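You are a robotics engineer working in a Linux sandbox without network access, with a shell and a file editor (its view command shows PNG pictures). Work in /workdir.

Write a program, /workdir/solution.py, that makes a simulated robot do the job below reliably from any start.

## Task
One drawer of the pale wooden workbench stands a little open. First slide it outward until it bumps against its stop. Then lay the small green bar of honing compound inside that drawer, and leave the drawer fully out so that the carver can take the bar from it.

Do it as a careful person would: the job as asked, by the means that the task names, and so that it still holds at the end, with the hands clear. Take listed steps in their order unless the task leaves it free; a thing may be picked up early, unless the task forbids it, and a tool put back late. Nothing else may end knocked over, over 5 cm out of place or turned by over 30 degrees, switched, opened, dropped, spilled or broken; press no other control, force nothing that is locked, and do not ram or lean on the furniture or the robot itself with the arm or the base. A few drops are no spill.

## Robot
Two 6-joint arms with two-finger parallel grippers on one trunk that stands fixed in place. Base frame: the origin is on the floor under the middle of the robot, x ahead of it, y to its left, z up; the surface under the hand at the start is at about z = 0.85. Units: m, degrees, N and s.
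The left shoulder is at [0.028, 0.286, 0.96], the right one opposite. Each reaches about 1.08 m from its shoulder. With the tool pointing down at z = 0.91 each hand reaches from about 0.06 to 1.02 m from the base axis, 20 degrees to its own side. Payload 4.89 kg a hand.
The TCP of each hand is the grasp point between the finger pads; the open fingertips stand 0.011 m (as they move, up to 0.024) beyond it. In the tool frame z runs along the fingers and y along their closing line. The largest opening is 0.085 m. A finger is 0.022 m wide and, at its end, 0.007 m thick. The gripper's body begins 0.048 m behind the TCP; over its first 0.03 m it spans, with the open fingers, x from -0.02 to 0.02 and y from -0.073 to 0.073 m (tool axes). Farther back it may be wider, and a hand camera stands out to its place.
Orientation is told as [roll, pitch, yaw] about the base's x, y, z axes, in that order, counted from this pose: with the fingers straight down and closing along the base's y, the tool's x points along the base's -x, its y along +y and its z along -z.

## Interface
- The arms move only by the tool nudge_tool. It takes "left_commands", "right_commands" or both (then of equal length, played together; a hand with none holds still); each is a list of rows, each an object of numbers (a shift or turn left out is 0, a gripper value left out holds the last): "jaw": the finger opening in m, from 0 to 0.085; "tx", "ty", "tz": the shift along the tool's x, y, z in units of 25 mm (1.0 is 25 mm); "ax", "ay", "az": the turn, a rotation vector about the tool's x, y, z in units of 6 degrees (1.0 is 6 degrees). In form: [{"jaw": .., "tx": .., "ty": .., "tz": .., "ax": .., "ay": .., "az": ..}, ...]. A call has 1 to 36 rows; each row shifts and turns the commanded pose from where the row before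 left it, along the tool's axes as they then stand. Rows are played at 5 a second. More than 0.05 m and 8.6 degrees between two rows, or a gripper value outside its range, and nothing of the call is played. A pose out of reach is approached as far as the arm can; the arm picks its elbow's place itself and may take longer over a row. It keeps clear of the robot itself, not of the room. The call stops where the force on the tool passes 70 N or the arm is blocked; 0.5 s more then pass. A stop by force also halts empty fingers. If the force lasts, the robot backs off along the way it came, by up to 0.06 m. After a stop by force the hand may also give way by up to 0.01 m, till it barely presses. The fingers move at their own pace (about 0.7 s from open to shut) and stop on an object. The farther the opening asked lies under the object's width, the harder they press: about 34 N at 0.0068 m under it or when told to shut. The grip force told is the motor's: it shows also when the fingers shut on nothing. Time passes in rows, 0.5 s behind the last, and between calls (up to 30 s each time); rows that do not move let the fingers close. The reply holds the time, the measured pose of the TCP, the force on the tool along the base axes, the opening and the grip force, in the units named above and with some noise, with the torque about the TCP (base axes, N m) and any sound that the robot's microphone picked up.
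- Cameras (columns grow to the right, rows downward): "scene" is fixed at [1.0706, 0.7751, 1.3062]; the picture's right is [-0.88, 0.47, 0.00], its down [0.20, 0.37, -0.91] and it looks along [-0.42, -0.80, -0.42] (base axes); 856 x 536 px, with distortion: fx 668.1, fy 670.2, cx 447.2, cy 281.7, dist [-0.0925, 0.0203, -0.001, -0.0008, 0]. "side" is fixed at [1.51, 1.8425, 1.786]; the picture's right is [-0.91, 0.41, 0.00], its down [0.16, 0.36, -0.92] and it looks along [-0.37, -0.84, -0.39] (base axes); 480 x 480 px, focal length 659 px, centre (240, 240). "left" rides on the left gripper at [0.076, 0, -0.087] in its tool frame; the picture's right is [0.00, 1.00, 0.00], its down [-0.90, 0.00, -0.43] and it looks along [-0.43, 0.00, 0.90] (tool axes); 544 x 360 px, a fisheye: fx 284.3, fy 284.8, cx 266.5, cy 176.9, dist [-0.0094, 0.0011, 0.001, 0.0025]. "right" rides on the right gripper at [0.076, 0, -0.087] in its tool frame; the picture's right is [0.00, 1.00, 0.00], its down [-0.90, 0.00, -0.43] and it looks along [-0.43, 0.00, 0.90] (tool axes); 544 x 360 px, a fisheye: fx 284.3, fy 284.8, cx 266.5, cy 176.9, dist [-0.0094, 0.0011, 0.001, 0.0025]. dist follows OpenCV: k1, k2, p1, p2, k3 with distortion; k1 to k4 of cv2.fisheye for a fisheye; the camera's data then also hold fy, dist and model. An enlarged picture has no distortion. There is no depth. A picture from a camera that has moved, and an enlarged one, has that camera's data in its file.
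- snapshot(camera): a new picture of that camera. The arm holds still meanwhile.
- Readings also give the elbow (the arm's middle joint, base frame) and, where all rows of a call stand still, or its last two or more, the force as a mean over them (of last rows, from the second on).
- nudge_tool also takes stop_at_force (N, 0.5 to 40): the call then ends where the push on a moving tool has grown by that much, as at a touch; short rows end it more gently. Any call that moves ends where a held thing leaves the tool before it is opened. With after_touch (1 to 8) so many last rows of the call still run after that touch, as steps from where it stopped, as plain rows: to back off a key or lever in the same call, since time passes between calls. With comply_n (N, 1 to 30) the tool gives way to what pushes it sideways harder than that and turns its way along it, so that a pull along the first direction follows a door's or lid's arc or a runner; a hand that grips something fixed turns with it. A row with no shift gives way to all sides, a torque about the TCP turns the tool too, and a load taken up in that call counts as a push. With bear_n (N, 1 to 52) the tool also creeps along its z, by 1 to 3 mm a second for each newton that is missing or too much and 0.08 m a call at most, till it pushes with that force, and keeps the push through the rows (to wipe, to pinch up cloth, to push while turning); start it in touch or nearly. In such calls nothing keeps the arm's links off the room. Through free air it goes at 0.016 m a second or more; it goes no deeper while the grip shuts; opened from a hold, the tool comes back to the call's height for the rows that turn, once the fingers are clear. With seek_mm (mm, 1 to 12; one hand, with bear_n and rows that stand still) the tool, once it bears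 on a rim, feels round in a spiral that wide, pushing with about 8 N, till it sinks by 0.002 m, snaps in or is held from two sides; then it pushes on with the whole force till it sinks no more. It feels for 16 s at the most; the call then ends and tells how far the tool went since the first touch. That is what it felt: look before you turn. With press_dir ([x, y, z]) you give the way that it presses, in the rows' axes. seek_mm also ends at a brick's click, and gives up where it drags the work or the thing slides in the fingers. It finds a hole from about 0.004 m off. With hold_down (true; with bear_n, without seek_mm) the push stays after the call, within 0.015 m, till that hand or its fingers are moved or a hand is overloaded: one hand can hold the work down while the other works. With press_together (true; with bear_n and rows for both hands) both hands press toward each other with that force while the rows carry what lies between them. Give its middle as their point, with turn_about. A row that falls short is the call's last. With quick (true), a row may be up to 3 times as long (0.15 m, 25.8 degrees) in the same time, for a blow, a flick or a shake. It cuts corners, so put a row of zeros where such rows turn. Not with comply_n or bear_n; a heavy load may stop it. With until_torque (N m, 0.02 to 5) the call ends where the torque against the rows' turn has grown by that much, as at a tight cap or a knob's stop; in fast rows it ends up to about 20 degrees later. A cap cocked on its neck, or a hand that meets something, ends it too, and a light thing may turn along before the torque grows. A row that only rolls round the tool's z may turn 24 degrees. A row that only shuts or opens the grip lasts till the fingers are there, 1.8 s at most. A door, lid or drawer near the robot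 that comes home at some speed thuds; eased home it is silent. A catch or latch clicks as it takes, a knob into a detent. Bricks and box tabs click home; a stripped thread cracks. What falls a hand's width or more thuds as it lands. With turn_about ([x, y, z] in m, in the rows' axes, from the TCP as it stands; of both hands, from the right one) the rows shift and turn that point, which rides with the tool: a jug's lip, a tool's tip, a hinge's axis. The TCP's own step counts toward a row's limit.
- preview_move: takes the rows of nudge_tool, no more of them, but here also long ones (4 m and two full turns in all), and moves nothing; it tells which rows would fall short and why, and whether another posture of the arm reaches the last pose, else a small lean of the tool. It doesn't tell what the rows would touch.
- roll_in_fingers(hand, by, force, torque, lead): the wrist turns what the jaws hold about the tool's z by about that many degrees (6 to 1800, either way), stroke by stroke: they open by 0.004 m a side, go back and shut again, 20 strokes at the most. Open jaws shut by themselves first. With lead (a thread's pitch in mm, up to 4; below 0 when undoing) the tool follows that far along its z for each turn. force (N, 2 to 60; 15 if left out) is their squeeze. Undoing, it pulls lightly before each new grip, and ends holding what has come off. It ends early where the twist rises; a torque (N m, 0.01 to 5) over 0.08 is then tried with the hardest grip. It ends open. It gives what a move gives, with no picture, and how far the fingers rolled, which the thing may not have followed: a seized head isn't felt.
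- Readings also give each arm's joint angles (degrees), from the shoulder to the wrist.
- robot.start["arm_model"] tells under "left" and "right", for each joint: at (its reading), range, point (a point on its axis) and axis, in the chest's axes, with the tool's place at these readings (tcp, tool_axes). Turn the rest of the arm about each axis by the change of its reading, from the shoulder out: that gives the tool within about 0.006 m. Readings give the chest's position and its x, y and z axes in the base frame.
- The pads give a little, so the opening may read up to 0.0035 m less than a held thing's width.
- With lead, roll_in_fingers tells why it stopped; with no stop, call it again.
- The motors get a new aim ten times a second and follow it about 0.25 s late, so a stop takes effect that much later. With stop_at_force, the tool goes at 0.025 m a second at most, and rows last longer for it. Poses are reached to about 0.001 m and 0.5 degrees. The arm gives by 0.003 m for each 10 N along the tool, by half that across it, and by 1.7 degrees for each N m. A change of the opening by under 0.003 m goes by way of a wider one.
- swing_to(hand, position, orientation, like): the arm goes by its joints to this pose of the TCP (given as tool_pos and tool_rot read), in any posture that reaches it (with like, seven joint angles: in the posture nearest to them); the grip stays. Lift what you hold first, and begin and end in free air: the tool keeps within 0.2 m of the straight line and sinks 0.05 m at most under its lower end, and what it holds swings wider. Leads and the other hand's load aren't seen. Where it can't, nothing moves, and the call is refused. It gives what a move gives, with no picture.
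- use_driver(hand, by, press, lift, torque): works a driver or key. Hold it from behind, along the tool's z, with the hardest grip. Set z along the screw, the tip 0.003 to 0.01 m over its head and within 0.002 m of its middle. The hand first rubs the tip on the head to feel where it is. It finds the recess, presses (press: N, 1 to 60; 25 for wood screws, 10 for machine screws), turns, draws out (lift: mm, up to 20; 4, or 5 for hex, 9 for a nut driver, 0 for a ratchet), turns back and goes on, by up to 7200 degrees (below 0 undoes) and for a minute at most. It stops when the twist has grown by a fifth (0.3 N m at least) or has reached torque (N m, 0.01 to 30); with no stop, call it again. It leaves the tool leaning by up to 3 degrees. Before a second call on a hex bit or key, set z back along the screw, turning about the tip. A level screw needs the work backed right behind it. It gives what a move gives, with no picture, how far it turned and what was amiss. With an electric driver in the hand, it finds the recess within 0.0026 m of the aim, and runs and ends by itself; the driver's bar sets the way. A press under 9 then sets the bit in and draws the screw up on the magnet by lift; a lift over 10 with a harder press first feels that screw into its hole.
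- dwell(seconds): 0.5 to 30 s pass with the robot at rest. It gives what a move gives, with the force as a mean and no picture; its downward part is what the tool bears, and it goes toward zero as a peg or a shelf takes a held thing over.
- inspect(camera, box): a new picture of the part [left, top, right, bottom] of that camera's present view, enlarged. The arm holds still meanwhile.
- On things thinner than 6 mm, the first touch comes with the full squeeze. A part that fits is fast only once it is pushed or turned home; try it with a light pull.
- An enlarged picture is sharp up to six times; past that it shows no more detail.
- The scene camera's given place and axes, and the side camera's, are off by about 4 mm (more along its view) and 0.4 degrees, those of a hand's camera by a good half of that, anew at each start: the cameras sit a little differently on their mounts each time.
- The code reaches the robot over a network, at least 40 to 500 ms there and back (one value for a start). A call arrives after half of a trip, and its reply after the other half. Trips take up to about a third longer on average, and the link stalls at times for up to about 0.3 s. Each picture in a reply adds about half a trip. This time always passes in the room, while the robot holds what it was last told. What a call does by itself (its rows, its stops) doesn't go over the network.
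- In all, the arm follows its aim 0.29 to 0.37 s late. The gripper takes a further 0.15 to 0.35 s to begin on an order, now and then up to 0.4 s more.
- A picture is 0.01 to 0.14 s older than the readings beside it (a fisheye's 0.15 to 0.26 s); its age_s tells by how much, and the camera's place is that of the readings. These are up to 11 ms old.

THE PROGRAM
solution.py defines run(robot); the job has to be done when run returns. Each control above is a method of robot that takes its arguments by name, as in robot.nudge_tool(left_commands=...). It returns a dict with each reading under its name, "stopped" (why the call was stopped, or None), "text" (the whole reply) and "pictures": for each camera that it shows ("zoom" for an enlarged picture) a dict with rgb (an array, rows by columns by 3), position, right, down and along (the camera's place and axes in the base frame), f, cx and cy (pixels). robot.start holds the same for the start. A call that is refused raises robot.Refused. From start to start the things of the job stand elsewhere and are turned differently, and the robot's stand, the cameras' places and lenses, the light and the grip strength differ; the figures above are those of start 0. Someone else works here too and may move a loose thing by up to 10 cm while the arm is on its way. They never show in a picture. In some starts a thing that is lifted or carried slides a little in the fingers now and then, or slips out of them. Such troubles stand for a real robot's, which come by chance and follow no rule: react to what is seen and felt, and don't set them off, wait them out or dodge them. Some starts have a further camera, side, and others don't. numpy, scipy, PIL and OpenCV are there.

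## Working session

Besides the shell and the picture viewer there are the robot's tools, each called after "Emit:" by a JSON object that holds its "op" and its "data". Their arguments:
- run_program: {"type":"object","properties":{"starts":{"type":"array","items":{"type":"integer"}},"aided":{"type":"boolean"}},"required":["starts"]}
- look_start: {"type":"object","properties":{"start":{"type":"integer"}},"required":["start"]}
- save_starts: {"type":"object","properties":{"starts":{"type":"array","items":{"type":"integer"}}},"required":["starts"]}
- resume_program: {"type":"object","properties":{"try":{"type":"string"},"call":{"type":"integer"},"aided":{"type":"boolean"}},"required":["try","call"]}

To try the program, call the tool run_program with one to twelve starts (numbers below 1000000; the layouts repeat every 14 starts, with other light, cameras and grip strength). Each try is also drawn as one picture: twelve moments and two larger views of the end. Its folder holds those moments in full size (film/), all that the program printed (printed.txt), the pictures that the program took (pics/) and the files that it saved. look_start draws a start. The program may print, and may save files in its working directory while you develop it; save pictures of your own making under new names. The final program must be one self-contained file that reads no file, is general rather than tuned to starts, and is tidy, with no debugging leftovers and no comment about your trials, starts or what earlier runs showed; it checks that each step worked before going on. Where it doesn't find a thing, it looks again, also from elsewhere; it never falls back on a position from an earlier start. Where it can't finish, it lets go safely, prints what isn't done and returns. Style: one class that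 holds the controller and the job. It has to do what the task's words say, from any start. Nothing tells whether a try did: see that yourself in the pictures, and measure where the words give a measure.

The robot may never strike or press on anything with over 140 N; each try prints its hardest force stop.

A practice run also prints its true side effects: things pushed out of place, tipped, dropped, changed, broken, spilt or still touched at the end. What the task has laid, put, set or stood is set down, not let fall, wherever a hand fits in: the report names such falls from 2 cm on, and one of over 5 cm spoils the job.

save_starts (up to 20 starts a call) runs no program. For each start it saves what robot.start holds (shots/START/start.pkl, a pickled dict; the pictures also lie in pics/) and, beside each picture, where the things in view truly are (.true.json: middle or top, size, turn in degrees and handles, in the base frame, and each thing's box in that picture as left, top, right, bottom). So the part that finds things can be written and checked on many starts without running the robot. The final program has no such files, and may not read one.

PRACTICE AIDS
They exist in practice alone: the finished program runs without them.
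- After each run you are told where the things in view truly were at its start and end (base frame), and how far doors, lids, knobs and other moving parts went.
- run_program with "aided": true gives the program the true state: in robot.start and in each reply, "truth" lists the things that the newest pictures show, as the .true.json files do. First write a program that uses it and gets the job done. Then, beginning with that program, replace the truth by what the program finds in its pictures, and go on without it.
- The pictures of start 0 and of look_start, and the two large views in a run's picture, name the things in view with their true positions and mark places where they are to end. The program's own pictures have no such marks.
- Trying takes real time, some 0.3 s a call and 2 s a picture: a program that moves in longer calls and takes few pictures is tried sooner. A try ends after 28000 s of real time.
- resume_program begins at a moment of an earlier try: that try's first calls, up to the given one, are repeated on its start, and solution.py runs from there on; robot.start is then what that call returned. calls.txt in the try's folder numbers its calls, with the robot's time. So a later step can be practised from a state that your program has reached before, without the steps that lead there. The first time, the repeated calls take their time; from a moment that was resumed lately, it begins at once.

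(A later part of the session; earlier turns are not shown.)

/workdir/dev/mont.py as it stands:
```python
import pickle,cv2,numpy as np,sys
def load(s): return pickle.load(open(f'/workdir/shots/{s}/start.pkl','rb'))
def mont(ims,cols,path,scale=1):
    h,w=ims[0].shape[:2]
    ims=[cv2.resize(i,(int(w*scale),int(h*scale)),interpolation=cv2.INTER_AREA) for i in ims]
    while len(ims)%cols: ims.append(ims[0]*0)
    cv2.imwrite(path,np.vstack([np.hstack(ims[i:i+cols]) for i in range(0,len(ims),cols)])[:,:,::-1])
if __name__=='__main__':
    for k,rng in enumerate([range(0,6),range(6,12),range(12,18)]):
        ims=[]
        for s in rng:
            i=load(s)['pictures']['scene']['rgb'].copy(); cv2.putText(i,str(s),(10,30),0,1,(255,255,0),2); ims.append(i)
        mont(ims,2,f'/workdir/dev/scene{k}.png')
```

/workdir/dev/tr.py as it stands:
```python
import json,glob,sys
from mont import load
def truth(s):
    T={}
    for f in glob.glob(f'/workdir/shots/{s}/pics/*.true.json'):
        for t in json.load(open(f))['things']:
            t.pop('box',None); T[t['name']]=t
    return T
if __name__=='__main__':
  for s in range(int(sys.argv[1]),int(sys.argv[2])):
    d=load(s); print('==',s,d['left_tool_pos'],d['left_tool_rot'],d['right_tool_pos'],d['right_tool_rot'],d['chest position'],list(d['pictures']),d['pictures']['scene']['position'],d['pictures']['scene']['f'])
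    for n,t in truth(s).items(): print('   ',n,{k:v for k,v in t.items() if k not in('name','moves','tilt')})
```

View /workdir/dev/hand.png

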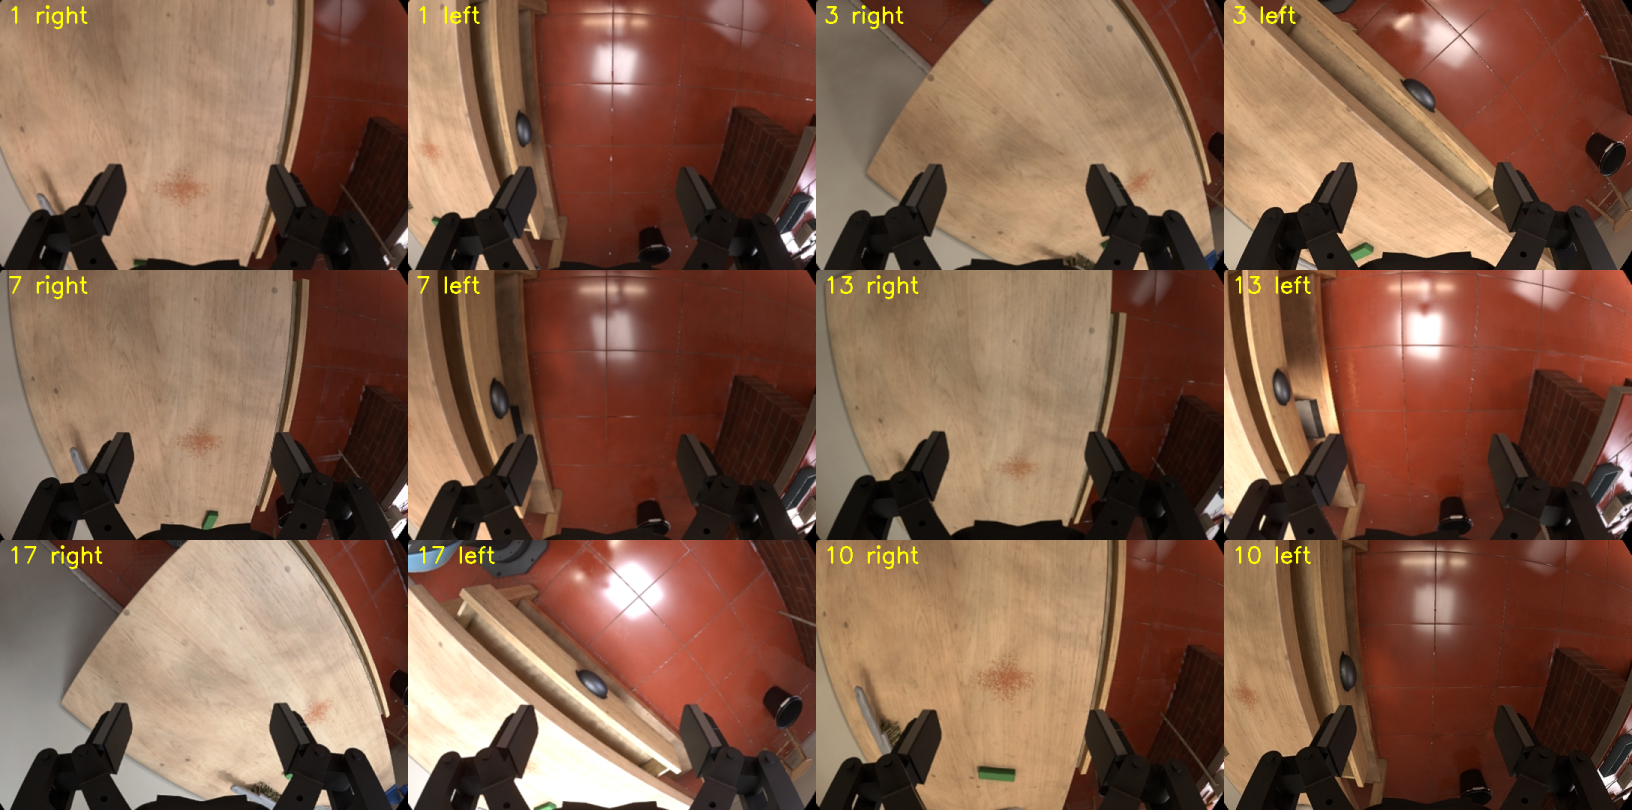

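View /workdir/dev/grip.png

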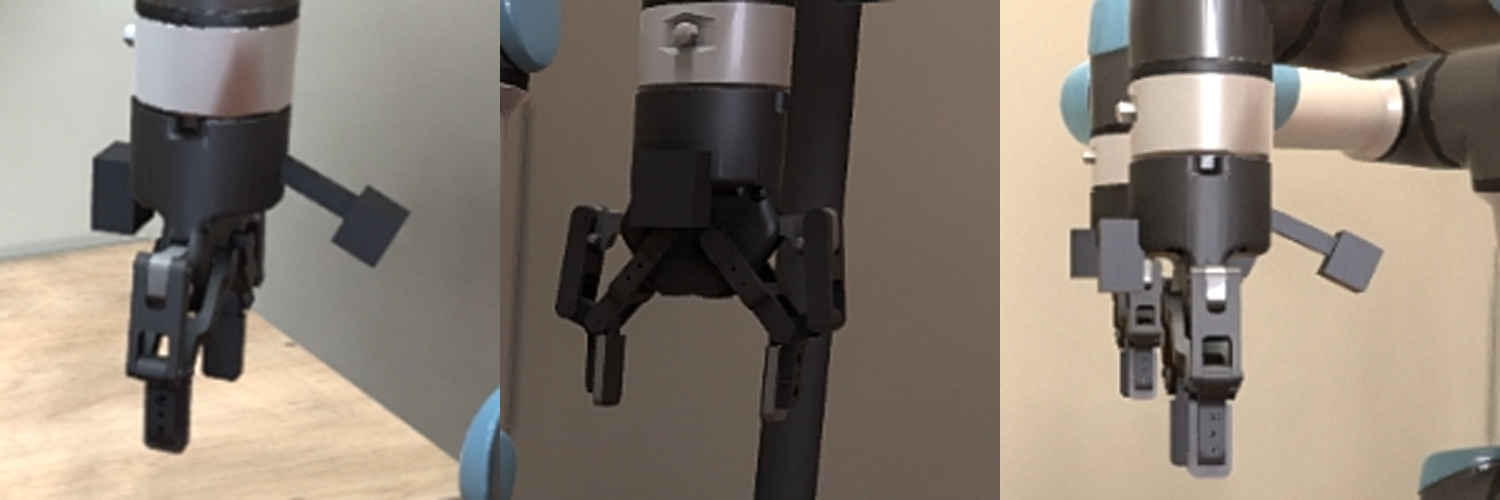

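```bash
cd /workdir; cat > dev/base.py <<'E'
import numpy as np, cv2, pickle
from scipy.spatial.transform import Rotation as Rot
R0=np.diag([-1.,1.,-1.]); UP=np.array([0,0,1.])
def project(p,X):
    d=np.asarray(X,float)-p['position']
    x,y,z=d@p['right'],d@p['down'],d@p['along']
    m=p.get('model'); k=p.get('dist')
    if m=='fisheye':
        r=np.hypot(x,y)+1e-12; t=np.arctan2(r,z); t2=t*t
        s=t*(1+t2*(k[0]+t2*(k[1]+t2*(k[2]+t2*k[3]))))/r; a,b=x*s,y*s; ok=t<1.25
    else:
        zz=np.maximum(z,1e-6); a,b=x/zz,y/zz; r2=a*a+b*b; ok=(z>0.02)&(r2<1.2)
        if m:
            g=1+r2*(k[0]+r2*(k[1]+r2*k[4]))
            a,b=a*g+2*k[2]*a*b+k[3]*(r2+2*a*a),b*g+k[2]*(r2+2*b*b)+2*k[3]*a*b
    u=np.where(ok,p['cx']+p['f']*a,-1e4); v=np.where(ok,p['cy']+p.get('fy',p['f'])*b,-1e4)
    return np.stack([u,v],-1)
def sample(p,X,img=None):
    uv=project(p,X).astype(np.float32)
    return cv2.remap(p['rgb'] if img is None else img,uv[...,0],uv[...,1],cv2.INTER_LINEAR)
class Ctl:
    def __init__(s,robot):
        s.r=robot; s.last=robot.start
    def pose(s,h):
        return np.array(s.last[h+'_tool_pos']),Rot.from_euler('xyz',s.last[h+'_tool_rot'],degrees=True).as_matrix()@R0
    def rows(s,h,p1,R1=None,step=0.03,turn=7.0):
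        p0,Ra=s.pose(h); R1=Ra if R1 is None else R1
        rv=Rot.from_matrix(Ra.T@R1).as_rotvec(); d=np.array(p1)-p0
        n=max(1,int(np.ceil(max(np.linalg.norm(d)/step,np.degrees(np.linalg.norm(rv))/turn))))
        out=[]
        for i in range(n):
            t=(Ra@Rot.from_rotvec(rv*i/n).as_matrix()).T@d/n/0.025; a=np.degrees(rv)/n/6
            out.append(dict(zip(('tx','ty','tz','ax','ay','az'),map(float,[*t,*a]))))
        return out
    def move(s,h,p1,R1=None,jaw=None,step=0.03,**kw):
        rows=s.rows(h,p1,R1,step)
        if jaw is not None: rows[0]['jaw']=jaw
        for i in range(0,len(rows),36):
            s.last=s.r.nudge_tool(**{h+'_commands':rows[i:i+36]},**kw)
            if s.last['stopped']: break
        l=s.last
        print('move',h,np.round(p1,4),'->',l[h+'_tool_pos'],l[h+'_tool_rot'],'F',l[h+'_wrist_force'],'w',l[h+'_grip_width'],l['stopped'],'t',l['t'])
        return l
    def snap(s,c,name):
        r=s.r.snapshot(camera=c); p=r['pictures'][c]; pickle.dump(p,open(name+'.pkl','wb')); return p
def ori(yaw=0,pitch=0,roll=0):
    return Rot.from_euler('xyz',[roll,pitch,yaw],degrees=True).as_matrix()@R0
E
cat > dev/x1.py <<'E'
def run(robot):
    c=Ctl(robot)
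    T={t['name']:t for t in robot.start['truth']}
    hx,hy,hz=T['right side bench drawer']['handles'][0]
    c.move('right',[0.5,-0.45,1.15])
    print(c.last['text']); print(list(c.last), list(c.last['pictures']))
    for i,dy in enumerate([0.10,0.0,-0.06,-0.12,-0.2]):
        c.move('left',[hx-0.05,hy+dy,1.0],ori(0,0))
        c.snap('left',f'v{i}')
    r=robot.snapshot(camera='scene'); print(r['text']); print(list(r))
    c.move('left',[hx-0.1,hy-0.16,0.95],ori(0),jaw=0.0)
    c.move('left',[hx-0.1,hy-0.16,0.89])
    c.move('left',[hx-0.1,hy-0.16,0.84],step=0.003,stop_at_force=4)
    print(c.last['text'])
    c.move('left',[hx-0.1,hy-0.16,0.95])
    print(robot.preview_move(left_commands=[{'tx':-30}])['text'])
E
cat dev/base.py dev/x1.py > solution.py
```

```text
(no output)
```

Emit:
{"op": "run_program", "data": {"starts": [0], "aided": true}}

```text
start 0: the program ran to its end; ended at 17 s after 17 calls; force stops 0; side effects: none; picture: runs/002_start0/film.png
truly, at the start (base frame, m): right side bench drawer middle [0.727, -0.188, 0.711], slid to 0.12 (shut 0.0, open 0.385); honing compound bar middle [0.903, -0.231, 0.861], turned -173.0 degrees; right side bench drawer inside top [0.727, -0.242, 0.691], turned 180.0 degrees; tape measure middle [0.727, -0.242, 0.724], turned 180.0 degrees; hand brush middle [0.85, -0.53, 0.889], turned -2.0 degrees
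truly, at the end (base frame, m): right side bench drawer middle [0.727, -0.188, 0.711], slid to 0.12 (shut 0.0, open 0.385); honing compound bar middle [0.903, -0.231, 0.861], turned -173.0 degrees; right side bench drawer inside top [0.727, -0.242, 0.691], turned 180.0 degrees; tape measure middle [0.727, -0.242, 0.724], turned 180.0 degrees; hand brush middle [0.85, -0.53, 0.889], turned -2.0 degrees
truly, parts that move: right side bench drawer slides from 0 (shut) to 385 (open) mm: 120 at the start, 120 to 120 on the way, 120 at the end
rm so far', 'stops so far', 'stopped in row 3 (right hand)', 'truth', 'pictures'] []
move left [0.678 0.11  1.   ] -> [0.6784, 0.111, 1.0005] [0.0, 0.1, 0.0] F [0.3, -0.2, -0.8] w 0.0852 None t 3.2
move left [0.678 0.01  1.   ] -> [0.6774, 0.0103, 0.9998] [0.1, 0.0, 0.0] F [0.5, -0.4, -0.4] w 0.0852 None t 5.0
move left [ 0.678 -0.05   1.   ] -> [0.6783, -0.051, 1.0004] [0.1, 0.0, 0.0] F [0.1, -0.4, -0.2] w 0.0852 None t 6.5
move left [ 0.678 -0.11   1.   ] -> [0.6779, -0.1101, 1.0002] [0.1, 0.0, 0.0] F [-1.2, -0.3, -0.4] w 0.0852 None t 7.9
move left [ 0.678 -0.19   1.   ] -> [0.6785, -0.1892, 1.0011] [-0.2, 0.0, 0.0] F [0.1, 0.0, -0.9] w 0.0852 None t 9.5
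taken
['stopped', 'text', 'taken', 'truth', 'pictures']
move left [ 0.628 -0.15   0.95 ] -> [0.6283, -0.15, 0.9487] [-0.1, -0.2, 0.0] F [0.6, -0.3, 0.2] w 0.0 None t 11.9
move left [ 0.628 -0.15   0.89 ] -> [0.6273, -0.1495, 0.8907] [-0.1, -0.2, 0.0] F [0.2, 0.1, -0.5] w 0.0 None t 13.1
move left [ 0.628 -0.15   0.84 ] -> [0.6269, -0.1501, 0.8739] [-0.1, -0.1, 0.0] F [0.4, 0.7, 0.8] w 0.0 stopped in row 8 (left hand): the force on the tool changed by as much as was asked; the commanded pose now lies on the row's line, as far along as the tool got t 15.4
t: 15.4
left_tool_pos: [0.6269, -0.1501, 0.8739]
left_tool_rot: [-0.1, -0.1, 0.0]
left_wrist_force: [0.4, 0.7, 0.8]
left_wrist_torque: [-0.04, 0.0, 0.03]
left_grip_width: 0.0
left_grip_force: 27.6
left_joint angles: [35.6, 48.9, 0.0, 59.5, 108.6, 90.0, 35.6]
left_elbow: [0.3171, 0.2287, 1.2382]
right_tool_pos: [0.5891, -0.31, 1.0942]
right_tool_rot: [0.2, 0.3, 0.2]
right_wrist_force: [-0.2, -0.7, 0.1]
right_wrist_torque: [0.01, -0.01, 0.04]
right_grip_width: 0.0854
right_grip_force: 0.0
right_joint angles: [-2.7, 4.8, 0.0, 92.0, 96.5, 89.8, -2.9]
right_elbow: [0.0973, -0.4146, 1.3837]
left joints allow a turn about the tool's z of: [210.0, -140.0]
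chest position: [-0.0001, 0.0001, 0.9599]
chest axes: [[1.0, 0.0, 0.0], [0.0, 1.0, 0.0], [0.0, 0.0, 1.0]]
hardest press of base, trunk or arm so far: 49 N
stops so far: 1
stopped in row 8 (left hand): the force on the tool changed by as much as was asked; the commanded pose now lies on the row's line, as far along as the tool got
move left [ 0.628 -0.15   0.95 ] -> [0.6278, -0.1494, 0.9502] [-0.1, -0.2, 0.0] F [-0.3, 0.1, 0.1] w 0.0 None t 16.8
left hand would fall short: row 1 (row 1: joint 3 at its end (1 is at the shoulder); short by 0.628 m and 0.0 degrees; no clear posture reaches the last pose from here)
```

```bash
cd /workdir/runs/002_start0; ls . pics film; head -24 printed.txt | cut -c1-400; cat calls.txt | cut -c1-150 | head -5
```

```text
.:
calls.txt
film
film.png
pics
printed.txt
solution.py
v0.pkl
v1.pkl
v2.pkl
v3.pkl
v4.pkl

film:
00_0s.png
01_0s.png
02_5s.png
03_5s.png
04_5s.png
05_10s.png
06_10s.png
07_15s.png
08_15s.png
09_15s.png
10_17s.png
11_17s.png

pics:
000_left.json
000_left.png
000_right.json
000_right.png
000_scene.json
000_scene.png
000_side.json
000_side.png
003_left.json
003_left.png
005_left.json
005_left.png
008_left.json
008_left.png
010_left.json
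010_left.png
012_left.json
012_left.png
013_scene.json
013_scene.png
move right [ 0.5  -0.45  1.15] -> [0.589, -0.3099, 1.0942] [0.3, 0.3, 0.2] F [-0.4, -0.1, 0.2] w 0.0854 stopped in row 3 (right hand): the arm was blocked (forearm on something outside); the commanded pose is now the measured one t 1.2
t: 1.2
left_tool_pos: [0.535, 0.1667, 1.0484]
left_tool_rot: [0.0, 0.0, -0.1]
left_wrist_force: [0.4, -0.4, -0.2]
left_wrist_torque: [0.04, -0.02, 0.0]
left_grip_width: 0.0852
left_grip_force: 0.0
left_joint angles: [13.7, 5.5, 0.0, 98.2, 103.7, 90.0, 13.6]
left_elbow: [0.1006, 0.4038, 1.3843]
right_tool_pos: [0.589, -0.3099, 1.0942]
right_tool_rot: [0.3, 0.3, 0.2]
right_wrist_force: [-0.4, -0.1, 0.2]
right_wrist_torque: [0.04, -0.01, -0.02]
right_grip_width: 0.0854
right_grip_force: 0.0
right_joint angles: [-2.7, 4.8, 0.0, 92.1, 96.5, 89.7, -2.9]
right_elbow: [0.0973, -0.4146, 1.3837]
right joints allow a turn about the tool's z of: [170.0, -170.0]
the right forearm leant on something, up to 50 N
chest position: [-0.0001, 0.0001, 0.9599]
chest axes: [[1.0, -0.0001, 0.0], [0.0001, 1.0, 0.0], [0.0, 0.0, 1.0]]
hardest press of base, trunk or arm so far: 49 N
stops so far: 1
1 1.2 s nudge_tool
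2 3.2 s nudge_tool
3 3.3 s snapshot
4 5.0 s nudge_tool
5 5.1 s snapshot
```

View /workdir/runs/002_start0/film.png

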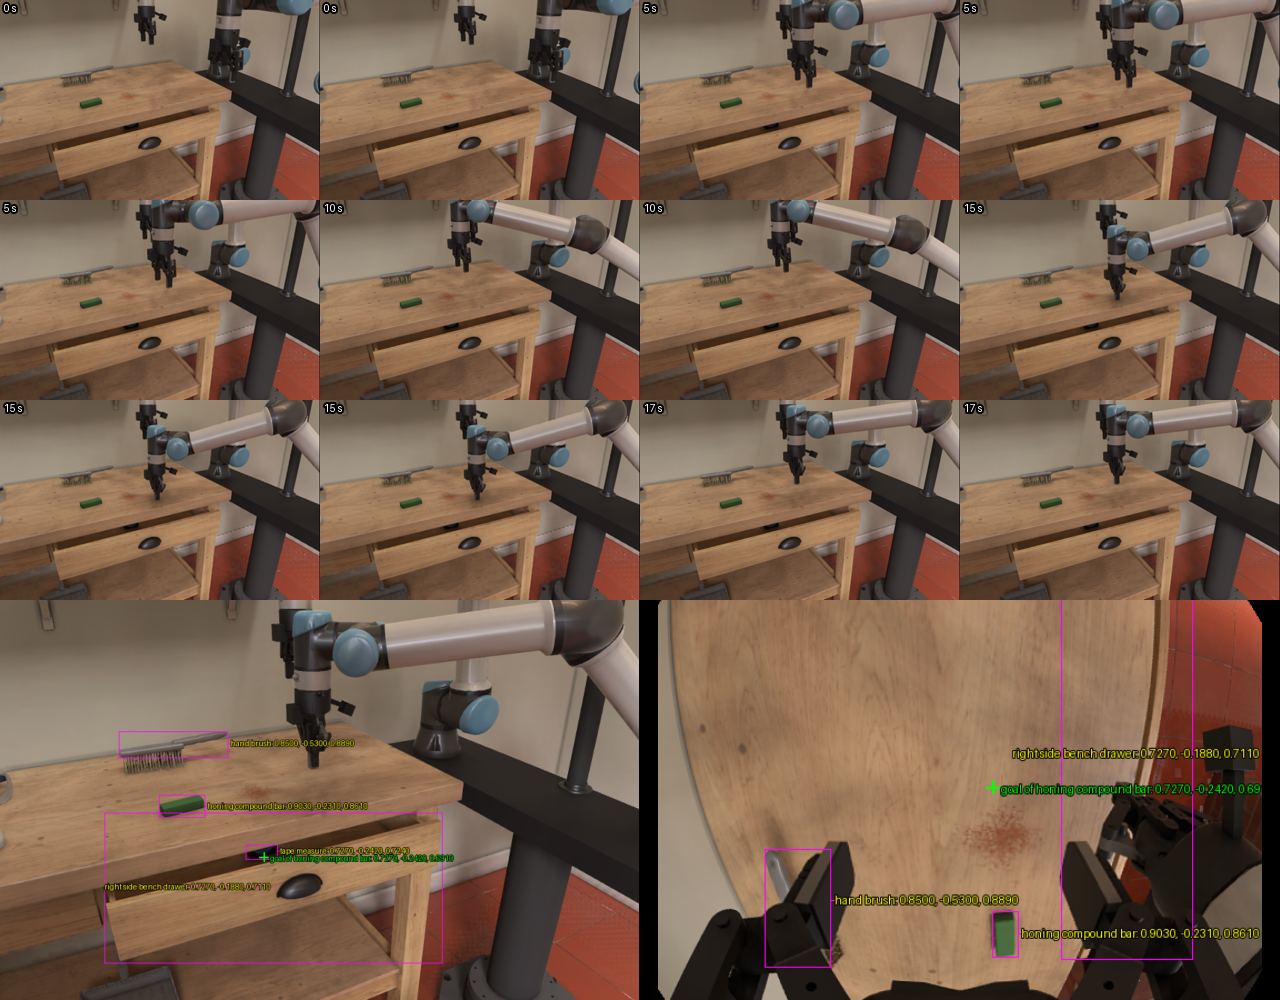

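```bash
cd /workdir/dev; cat > g1.py <<'E'
from base import *
from mont import *
import matplotlib
E
python3 -c "import matplotlib" 2>&1 | tail -1
cat > g1.py <<'E'
from base import *
from mont import *
ims=[]
for i in range(5):
    p=pickle.load(open(f'../runs/002_start0/v{i}.pkl','rb')); print(p['position'])
    ims.append(p['rgb'])
z=np.zeros_like(ims[0]); ims.append(z)
mont(ims,3,'a.png')
ims=[]
for s,box in [(5,(420,0,600,120)),(7,(240,0,420,120)),(8,(240,0,420,120))]:
    i=load(s)['pictures']['scene']['rgb'][box[1]:box[3],box[0]:box[2]]
    ims.append(cv2.resize(i,None,fx=3,fy=3,interpolation=cv2.INTER_CUBIC))
mont(ims,3,'b.png')
E
python3 g1.py
```

```text
ModuleNotFoundError: No module named 'matplotlib'
[0.6024 0.111  1.0881]
[0.6017 0.0103 1.0879]
[ 0.6027 -0.0508  1.0881]
[ 0.6022 -0.1098  1.088 ]
[ 0.6027 -0.1884  1.0892]
```

View /workdir/dev/a.png

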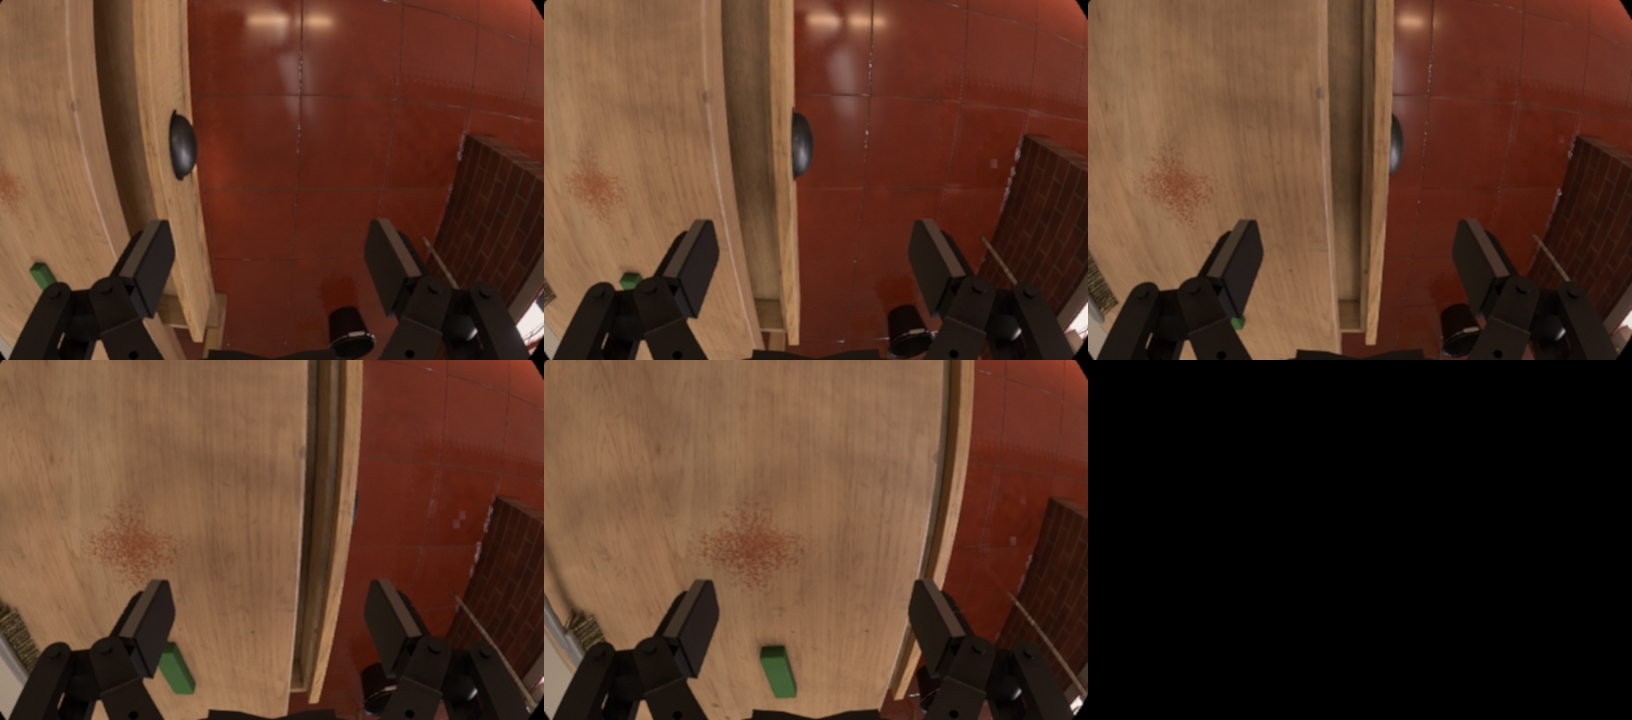

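View /workdir/dev/b.png

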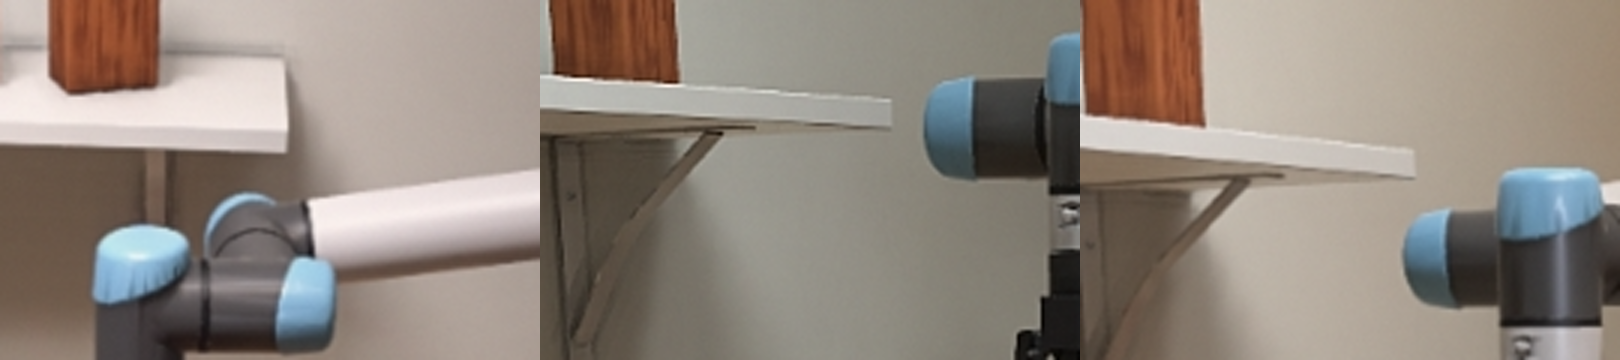

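```bash
cd /workdir/dev; cat >> base.py <<'E'
def rays(p,uv):
    uv=np.asarray(uv,float).reshape(-1,1,2)
    K=np.array([[p['f'],0,p['cx']],[0,p.get('fy',p['f']),p['cy']],[0,0,1.]])
    if p.get('model')=='fisheye': ab=cv2.fisheye.undistortPoints(uv,K,np.asarray(p['dist'],float))
    else: ab=cv2.undistortPoints(uv,K,np.asarray(p.get('dist',[0]*5),float))
    ab=ab.reshape(-1,2); d=ab[:,:1]*p['right']+ab[:,1:]*p['down']+p['along']
    return d/np.linalg.norm(d,axis=1,keepdims=True)
E
cat > g2.py <<'E'
from base import *
from mont import *
from tr import truth
def tri(obs):
    A=np.zeros((3,3));b=np.zeros(3)
    for s,uv in obs:
        p=load(s)['pictures']['scene']; h=np.array(truth(s)['right side bench drawer']['handles'][0]); h[2]=0
        d=rays(p,uv)[0]; M=np.eye(3)-np.outer(d,d); A+=M; b+=M@(p['position']-h)
    return np.linalg.solve(A,b)
print('shelf front top corner',tri([(5,(516,43.3)),(7,(357,33.3)),(8,(351.3,50))]))
print('shelf front bottom corner',tri([(5,(516,50.5)),(7,(357,42.7)),(8,(351.3,59.5))]))
print('bench corner front',tri([(0,(619,244)),(1,(594,268)),(8,(535,278)),(12,(648,259)),(7,(543,267))]))
print('bench corner back',tri([(0,(459,163)),(1,(390,228)),(8,(345,256)),(12,(525,139)),(7,(358,237))]))
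# profiles
for i in range(5):
    p=pickle.load(open(f'../runs/002_start0/v{i}.pkl','rb'))
    ys=np.arange(-0.2,0.08,0.0005); xs=np.arange(0.52,0.64,0.002)
    X=np.stack(np.broadcast_arrays(xs[:,None],ys[None],0.85),-1)
    im=sample(p,X).astype(float); pr=np.median(im,0); g=np.log(pr[:,1]+5); d=np.gradient(g)
    pk=[j for j in range(3,len(d)-3) if abs(d[j])==abs(d[j-3:j+4]).max() and abs(d[j])>0.012]
    print(i,p['position'][1:],[(round(ys[j],4),round(d[j],3)) for j in pk].__repr__().replace('np.float64',''))
E
python3 g2.py
```

```text
shelf front top corner [-0.23245416 -0.4683259   1.40998792]
shelf front bottom corner [-0.23380693 -0.47046162  1.38922825]
bench corner front [-0.4562114  -0.07543987  0.85161036]
bench corner back [-0.45842831 -0.66976204  0.85544656]
0 [0.111  1.0881] [((-0.1965), (1.052)), ((-0.0815), (0.025)), ((-0.0765), (-0.025)), ((-0.046), (-0.196)), ((-0.037), (0.013)), ((-0.0365), (0.013)), ((-0.033), (0.023)), ((-0.0295), (0.021)), ((-0.0245), (0.019)), ((-0.0195), (0.024)), ((-0.0045), (0.061)), ((0.0085), (0.032)), ((0.0115), (-0.022)), ((0.0385), (-0.053)), ((0.041), (0.042)), ((0.0465), (-0.288)), ((0.053), (-0.013)), ((0.0535), (-0.013)), ((0.0575), (0.013)), ((0.058), (0.013)), ((0.0605), (0.025)), ((0.069), (-0.012)), ((0.0695), (-0.012)), ((0.0715), (-0.013)), ((0.072), (-0.013))]
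1 [0.0103 1.0879] [((-0.082), (0.033)), ((-0.078), (-0.025)), ((-0.063), (-0.144)), ((-0.0565), (0.015)), ((-0.0525), (0.014)), ((-0.049), (0.013)), ((-0.046), (0.012)), ((-0.039), (-0.012)), ((-0.034), (-0.013)), ((-0.032), (-0.014)), ((-0.0285), (0.02)), ((-0.023), (0.079)), ((-0.019), (0.013)), ((-0.01), (0.035)), ((-0.0025), (-0.268)), ((0.0045), (0.023)), ((0.022), (0.015)), ((0.0255), (0.031)), ((0.0305), (0.028)), ((0.039), (0.026)), ((0.0475), (-0.017)), ((0.0585), (0.033)), ((0.075), (-0.014))]
2 [-0.0508  1.0881] [((-0.174), (-0.013)), ((-0.1145), (0.013)), ((-0.0805), (0.031)), ((-0.0775), (-0.015)), ((-0.0725), (-0.108)), ((-0.0685), (0.016)), ((-0.0645), (0.012)), ((-0.0585), (-0.015)), ((-0.056), (-0.02)), ((-0.0525), (-0.033)), ((-0.0465), (-0.074)), ((-0.044), (0.107)), ((-0.0385), (-0.018)), ((-0.0335), (0.156)), ((-0.023), (0.013)), ((-0.019), (-0.15)), ((-0.012), (-0.013)), ((-0.009), (-0.017)), ((-0.006), (-0.018)), ((-0.004), (-0.015)), ((-0.001), (-0.016)), ((0.001), (-0.017)), ((0.0085), (-0.019)), ((0.011), (0.028)), ((0.014), (-0.014)), ((0.028), (-0.021))]
3 [-0.1098  1.088 ] [((-0.174), (-0.017)), ((-0.1625), (-0.015)), ((-0.1545), (0.015)), ((-0.151), (-0.015)), ((-0.1455), (0.015)), ((-0.076), (-0.173)), ((-0.069), (-0.137)), ((-0.067), (0.103)), ((-0.0575), (0.08)), ((-0.0505), (-0.11)), ((-0.044), (0.149)), ((-0.0295), (-0.196)), ((0.055), (-0.03))]
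4 [-0.1884  1.0892] [((-0.1975), (0.014)), ((-0.191), (0.014)), ((-0.1725), (-0.014)), ((-0.161), (-0.021)), ((-0.1535), (0.014)), ((-0.0755), (-0.09)), ((-0.069), (-0.121)), ((-0.0575), (0.128)), ((-0.049), (-0.013)), ((-0.043), (-0.164)), ((-0.0065), (-0.03)), ((-0.0045), (0.039))]
```

```bash
cd /workdir; cat > dev/x2.py <<'E'
def run(robot):
    c=Ctl(robot)
    T={t['name']:t for t in robot.start['truth']}
    hx,hy,hz=T['right side bench drawer']['handles'][0]
    p,_=c.pose('right'); c.move('right',[p[0],p[1],1.0]); c.move('right',[0.38,-0.29,1.0])
    c.move('left',[hx,hy-0.06-0.076,1.05],ori(-90),jaw=0.0)
    c.snap('left','w0')
    c.move('left',[hx,hy-0.031,0.85],ori(-90))
    c.move('left',[hx,hy-0.031,0.79],step=0.003,stop_at_force=3)
    c.move('left',[hx,hy-0.031,0.835])
    c.move('left',[hx,hy-0.058,0.835])
    c.snap('left','w1')
    c.move('left',[hx,hy-0.058,0.79],step=0.003,stop_at_force=3)
    z=c.pose('left')[0][2]+0.002
    c.move('left',[hx,hy-0.058,z])
    for k in range(1,8):
        l=c.move('left',[hx,hy-0.058+0.05*k,z],step=0.005,stop_at_force=20)
        print([s for s in l['text'].split('\n') if not s.startswith(('left_','right_','chest','t:'))])
        if l['stopped']: break
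    l=robot.dwell(seconds=1); print(l['left_wrist_force'],l['left_tool_pos'])
    p,_=c.pose('left'); c.move('left',p-[0,0.012,0],step=0.004)
    c.move('left',p+[0,-0.012,0.1])
    c.move('left',[hx,hy+0.12,1.05]); c.snap('left','w2'); c.snap('scene','w3')
    c.move('left',[hx-0.15,hy+0.12,0.85])
    c.move('left',[hx-0.15,hy+0.12,0.74])
    c.move('left',[hx-0.15,hy+0.12,0.69],step=0.003,stop_at_force=3)
    c.move('left',[hx-0.15,hy+0.12,1.0])
E
cat dev/base.py dev/x2.py > solution.py
```

```text
(no output)
```

Emit:
{"op": "run_program", "data": {"starts": [0], "aided": true}}

```text
start 0: the program ran to its end; ended at 55 s after 27 calls; force stops 0; side effects: none; picture: runs/003_start0/film.png
truly, at the start (base frame, m): right side bench drawer middle [0.727, -0.188, 0.711], slid to 0.12 (shut 0.0, open 0.385); honing compound bar middle [0.903, -0.231, 0.861], turned -173.0 degrees; right side bench drawer inside top [0.727, -0.242, 0.691], turned 180.0 degrees; tape measure middle [0.727, -0.242, 0.724], turned 180.0 degrees; hand brush middle [0.85, -0.53, 0.889], turned -2.0 degrees
truly, at the end (base frame, m): right side bench drawer middle [0.728, 0.077, 0.711], slid to 0.385 (shut 0.0, open 0.385); honing compound bar middle [0.903, -0.231, 0.861], turned -173.0 degrees; right side bench drawer inside top [0.728, 0.023, 0.691], turned 180.0 degrees; tape measure middle [0.728, 0.023, 0.724], turned 180.0 degrees
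truly, parts that move: right side bench drawer slides from 0 (shut) to 385 (open) mm: 120 at the start, 120 to 385 on the way, 385 at the end
0.1] w 0.0001 None t 22.2
move left [0.728  0.002  0.7955] -> [0.7274, 0.0009, 0.7956] [-0.1, -0.2, -89.7] F [-0.6, -3.4, 0.6] w 0.0001 None t 24.9
["left joints allow a turn about the tool's z of: [100.0, -240.0]"]
move left [0.728  0.052  0.7955] -> [0.7287, 0.0521, 0.7951] [0.0, -0.2, -89.7] F [0.8, -4.2, 0.1] w 0.0001 None t 27.9
["left joints allow a turn about the tool's z of: [100.0, -240.0]"]
move left [0.728  0.102  0.7955] -> [0.7283, 0.1017, 0.7959] [-0.1, -0.2, -89.8] F [0.8, -3.8, -0.2] w 0.0001 None t 30.7
["left joints allow a turn about the tool's z of: [100.0, -250.0]"]
move left [0.728  0.152  0.7955] -> [0.7281, 0.1521, 0.7957] [-0.1, -0.2, -89.7] F [0.3, -3.7, 0.4] w 0.0001 None t 33.7
["left joints allow a turn about the tool's z of: [90.0, -250.0]"]
move left [0.728  0.202  0.7955] -> [0.7284, 0.2036, 0.796] [-0.1, -0.2, -89.7] F [0.1, -3.9, 0.2] w 0.0001 None t 36.4
["left joints allow a turn about the tool's z of: [90.0, -250.0]"]
move left [0.728  0.252  0.7955] -> [0.7283, 0.2218, 0.796] [0.0, -0.6, -90.0] F [1.0, -2.5, -0.2] w 0.0001 stopped in row 7 (left hand): the force on the tool changed by as much as was asked; the commanded pose now lies on the row's line, as far along as the tool got t 38.5
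["left joints allow a turn about the tool's z of: [90.0, -260.0]", "stopped in row 7 (left hand): the force on the tool changed by as much as was asked; the commanded pose now lies on the row's line, as far along as the tool got"]
[-0.9, -3.5, -0.1] [0.7284, 0.2218, 0.7959]
move left [0.7283 0.2098 0.796 ] -> [0.7287, 0.2105, 0.7962] [0.2, -0.1, -90.1] F [0.4, 0.0, 0.1] w 0.0001 None t 41.7
move left [0.7283 0.2098 0.896 ] -> [0.7286, 0.2094, 0.8962] [0.2, -0.2, -90.1] F [-1.1, -0.3, 0.9] w 0.0001 None t 43.3
move left [0.728 0.13  1.05 ] -> [0.7284, 0.13, 1.0489] [0.2, -0.1, -90.0] F [-0.4, 1.0, -0.3] w 0.0001 None t 45.2
move left [0.578 0.13  0.85 ] -> [0.578, 0.1287, 0.8513] [0.2, -0.1, -90.1] F [0.2, 0.1, -0.8] w 0.0001 None t 48.3
move left [0.578 0.13  0.74 ] -> [0.5768, 0.1307, 0.7406] [-0.1, -0.1, -90.1] F [0.6, 0.1, 0.2] w 0.0001 None t 49.8
move left [0.578 0.13  0.69 ] -> [0.5778, 0.1309, 0.7148] [-0.1, -0.1, -90.1] F [0.2, -1.2, 0.8] w 0.0001 stopped in row 11 (left hand): the force on the tool changed by as much as was asked; the commanded pose now lies on the row's line, as far along as the tool got t 52.6
move left [0.578 0.13  1.   ] -> [0.578, 0.1309, 0.9996] [0.0, -0.1, -90.1] F [0.3, -0.1, 0.2] w 0.0001 None t 55.4
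```

```bash
cd /workdir; d=$(ls -d runs/* | tail -1); cut -c1-230 $d/printed.txt | sed 's/the force on the tool changed.*got//' | head -40; cd dev; python3 -c "
from mont import *
ims=[cv2.resize(pickle.load(open('../$d/w%d.pkl'%i,'rb'))['rgb'],(544,360)) for i in range(4)]
mont(ims,2,'a.png')"
```

```text
move right [ 0.6091 -0.2838  1.    ] -> [0.6096, -0.2835, 0.9996] [0.0, 0.0, 0.0] F [0.9, -0.1, 0.4] w 0.0854 None t 1.6
move right [ 0.38 -0.29  1.  ] -> [0.3799, -0.2897, 0.9993] [0.0, -0.1, 0.0] F [0.2, 0.9, 0.2] w 0.0854 None t 4.0
move left [ 0.728 -0.126  1.05 ] -> [0.7256, -0.1225, 1.0488] [0.2, -0.1, -89.2] F [-0.9, -1.3, 0.3] w 0.0001 None t 7.6
move left [ 0.728 -0.021  0.85 ] -> [0.7283, -0.0214, 0.8502] [-0.1, -0.1, -89.7] F [-0.1, 0.4, 0.1] w 0.0001 None t 11.1
move left [ 0.728 -0.021  0.79 ] -> [0.7275, -0.0212, 0.82] [-0.1, -0.1, -89.7] F [0.3, 0.2, 0.5] w 0.0001 stopped in row 13 (left hand): the force on the tool changed by as much as was asked; the commanded pose now lies on the ro
move left [ 0.728 -0.021  0.835] -> [0.7283, -0.0209, 0.8361] [-0.1, -0.1, -89.7] F [-0.2, 0.4, -0.6] w 0.0001 None t 16.2
move left [ 0.728 -0.048  0.835] -> [0.7272, -0.0481, 0.8343] [-0.1, 0.0, -89.6] F [-0.1, -0.1, -1.0] w 0.0001 None t 17.2
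move left [ 0.728 -0.048  0.79 ] -> [0.729, -0.0482, 0.7935] [-0.1, -0.1, -89.7] F [0.5, -0.2, 0.9] w 0.0001 stopped in row 15 (left hand): the force on the tool changed by as much as was asked; the commanded pose now lies on the 
move left [ 0.728  -0.048   0.7955] -> [0.7279, -0.0476, 0.7958] [0.0, -0.1, -89.7] F [0.0, 0.3, 0.1] w 0.0001 None t 22.2
move left [0.728  0.002  0.7955] -> [0.7274, 0.0009, 0.7956] [-0.1, -0.2, -89.7] F [-0.6, -3.4, 0.6] w 0.0001 None t 24.9
["left joints allow a turn about the tool's z of: [100.0, -240.0]"]
move left [0.728  0.052  0.7955] -> [0.7287, 0.0521, 0.7951] [0.0, -0.2, -89.7] F [0.8, -4.2, 0.1] w 0.0001 None t 27.9
["left joints allow a turn about the tool's z of: [100.0, -240.0]"]
move left [0.728  0.102  0.7955] -> [0.7283, 0.1017, 0.7959] [-0.1, -0.2, -89.8] F [0.8, -3.8, -0.2] w 0.0001 None t 30.7
["left joints allow a turn about the tool's z of: [100.0, -250.0]"]
move left [0.728  0.152  0.7955] -> [0.7281, 0.1521, 0.7957] [-0.1, -0.2, -89.7] F [0.3, -3.7, 0.4] w 0.0001 None t 33.7
["left joints allow a turn about the tool's z of: [90.0, -250.0]"]
move left [0.728  0.202  0.7955] -> [0.7284, 0.2036, 0.796] [-0.1, -0.2, -89.7] F [0.1, -3.9, 0.2] w 0.0001 None t 36.4
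["left joints allow a turn about the tool's z of: [90.0, -250.0]"]
move left [0.728  0.252  0.7955] -> [0.7283, 0.2218, 0.796] [0.0, -0.6, -90.0] F [1.0, -2.5, -0.2] w 0.0001 stopped in row 7 (left hand): the force on the tool changed by as much as was asked; the commanded pose now lies on the ro
["left joints allow a turn about the tool's z of: [90.0, -260.0]", "stopped in row 7 (left hand): "]
[-0.9, -3.5, -0.1] [0.7284, 0.2218, 0.7959]
move left [0.7283 0.2098 0.796 ] -> [0.7287, 0.2105, 0.7962] [0.2, -0.1, -90.1] F [0.4, 0.0, 0.1] w 0.0001 None t 41.7
move left [0.7283 0.2098 0.896 ] -> [0.7286, 0.2094, 0.8962] [0.2, -0.2, -90.1] F [-1.1, -0.3, 0.9] w 0.0001 None t 43.3
move left [0.728 0.13  1.05 ] -> [0.7284, 0.13, 1.0489] [0.2, -0.1, -90.0] F [-0.4, 1.0, -0.3] w 0.0001 None t 45.2
move left [0.578 0.13  0.85 ] -> [0.578, 0.1287, 0.8513] [0.2, -0.1, -90.1] F [0.2, 0.1, -0.8] w 0.0001 None t 48.3
move left [0.578 0.13  0.74 ] -> [0.5768, 0.1307, 0.7406] [-0.1, -0.1, -90.1] F [0.6, 0.1, 0.2] w 0.0001 None t 49.8
move left [0.578 0.13  0.69 ] -> [0.5778, 0.1309, 0.7148] [-0.1, -0.1, -90.1] F [0.2, -1.2, 0.8] w 0.0001 stopped in row 11 (left hand): the force on the tool changed by as much as was asked; the commanded pose now lies on the row
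move left [0.578 0.13  1.   ] -> [0.578, 0.1309, 0.9996] [0.0, -0.1, -90.1] F [0.3, -0.1, 0.2] w 0.0001 None t 55.4
```

View /workdir/dev/a.png

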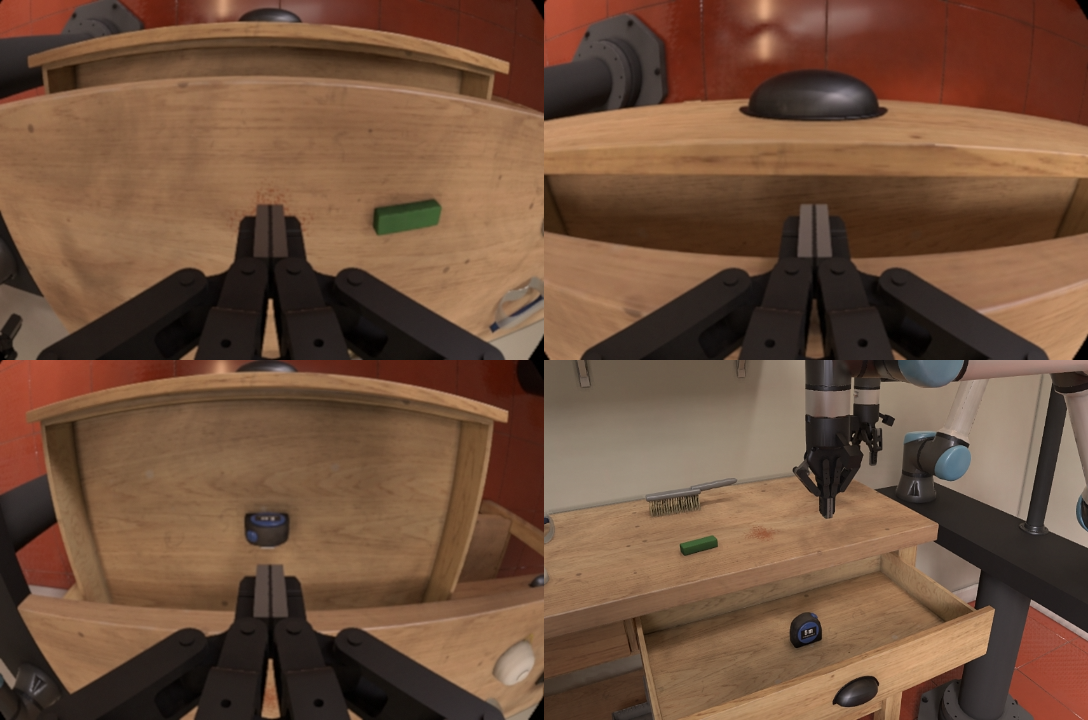

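Emit:
{"op": "save_starts", "data": {"starts": [20,21,22,23,24,25,26,27,31,45,59,73,41,55,35,49,39,53,29,43]}}

```text
shots/20: start.pkl, pics/000_scene.true.json, pics/000_right.true.json, pics/000_left.true.json, pics/000_side.true.json
shots/21: start.pkl, pics/000_scene.true.json, pics/000_right.true.json, pics/000_left.true.json, pics/000_side.true.json
shots/22: start.pkl, pics/000_scene.true.json, pics/000_right.true.json, pics/000_left.true.json, pics/000_side.true.json
shots/23: start.pkl, pics/000_scene.true.json, pics/000_right.true.json, pics/000_left.true.json, pics/000_side.true.json
shots/24: start.pkl, pics/000_scene.true.json, pics/000_right.true.json, pics/000_left.true.json, pics/000_side.true.json
shots/25: start.pkl, pics/000_scene.true.json, pics/000_right.true.json, pics/000_left.true.json, pics/000_side.true.json
shots/26: start.pkl, pics/000_scene.true.json, pics/000_right.true.json, pics/000_left.true.json, pics/000_side.true.json
shots/27: start.pkl, pics/000_scene.true.json, pics/000_right.true.json, pics/000_left.true.json, pics/000_side.true.json
shots/31: start.pkl, pics/000_scene.true.json, pics/000_right.true.json, pics/000_left.true.json, pics/000_side.true.json
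shots/45: start.pkl, pics/000_scene.true.json, pics/000_right.true.json, pics/000_left.true.json, pics/000_side.true.json
shots/59: start.pkl, pics/000_scene.true.json, pics/000_right.true.json, pics/000_left.true.json, pics/000_side.true.json
shots/73: start.pkl, pics/000_scene.true.json, pics/000_right.true.json, pics/000_left.true.json, pics/000_side.true.json
shots/41: start.pkl, pics/000_scene.true.json, pics/000_right.true.json, pics/000_left.true.json, pics/000_side.true.json
shots/55: start.pkl, pics/000_scene.true.json, pics/000_right.true.json, pics/000_left.true.json, pics/000_side.true.json
shots/35: start.pkl, pics/000_scene.true.json, pics/000_right.true.json, pics/000_left.true.json, pics/000_side.true.json
shots/49: start.pkl, pics/000_scene.true.json, pics/000_right.true.json, pics/000_left.true.json, pics/000_side.true.json
shots/39: start.pkl, pics/000_scene.true.json, pics/000_right.true.json, pics/000_left.true.json, pics/000_side.true.json
shots/53: start.pkl, pics/000_scene.true.json, pics/000_right.true.json, pics/000_left.true.json, pics/000_side.true.json
shots/29: start.pkl, pics/000_scene.true.json, pics/000_right.true.json, pics/000_left.true.json, pics/000_side.true.json
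shots/43: start.pkl, pics/000_scene.true.json, pics/000_right.true.json, pics/000_left.true.json, pics/000_side.true.json
```

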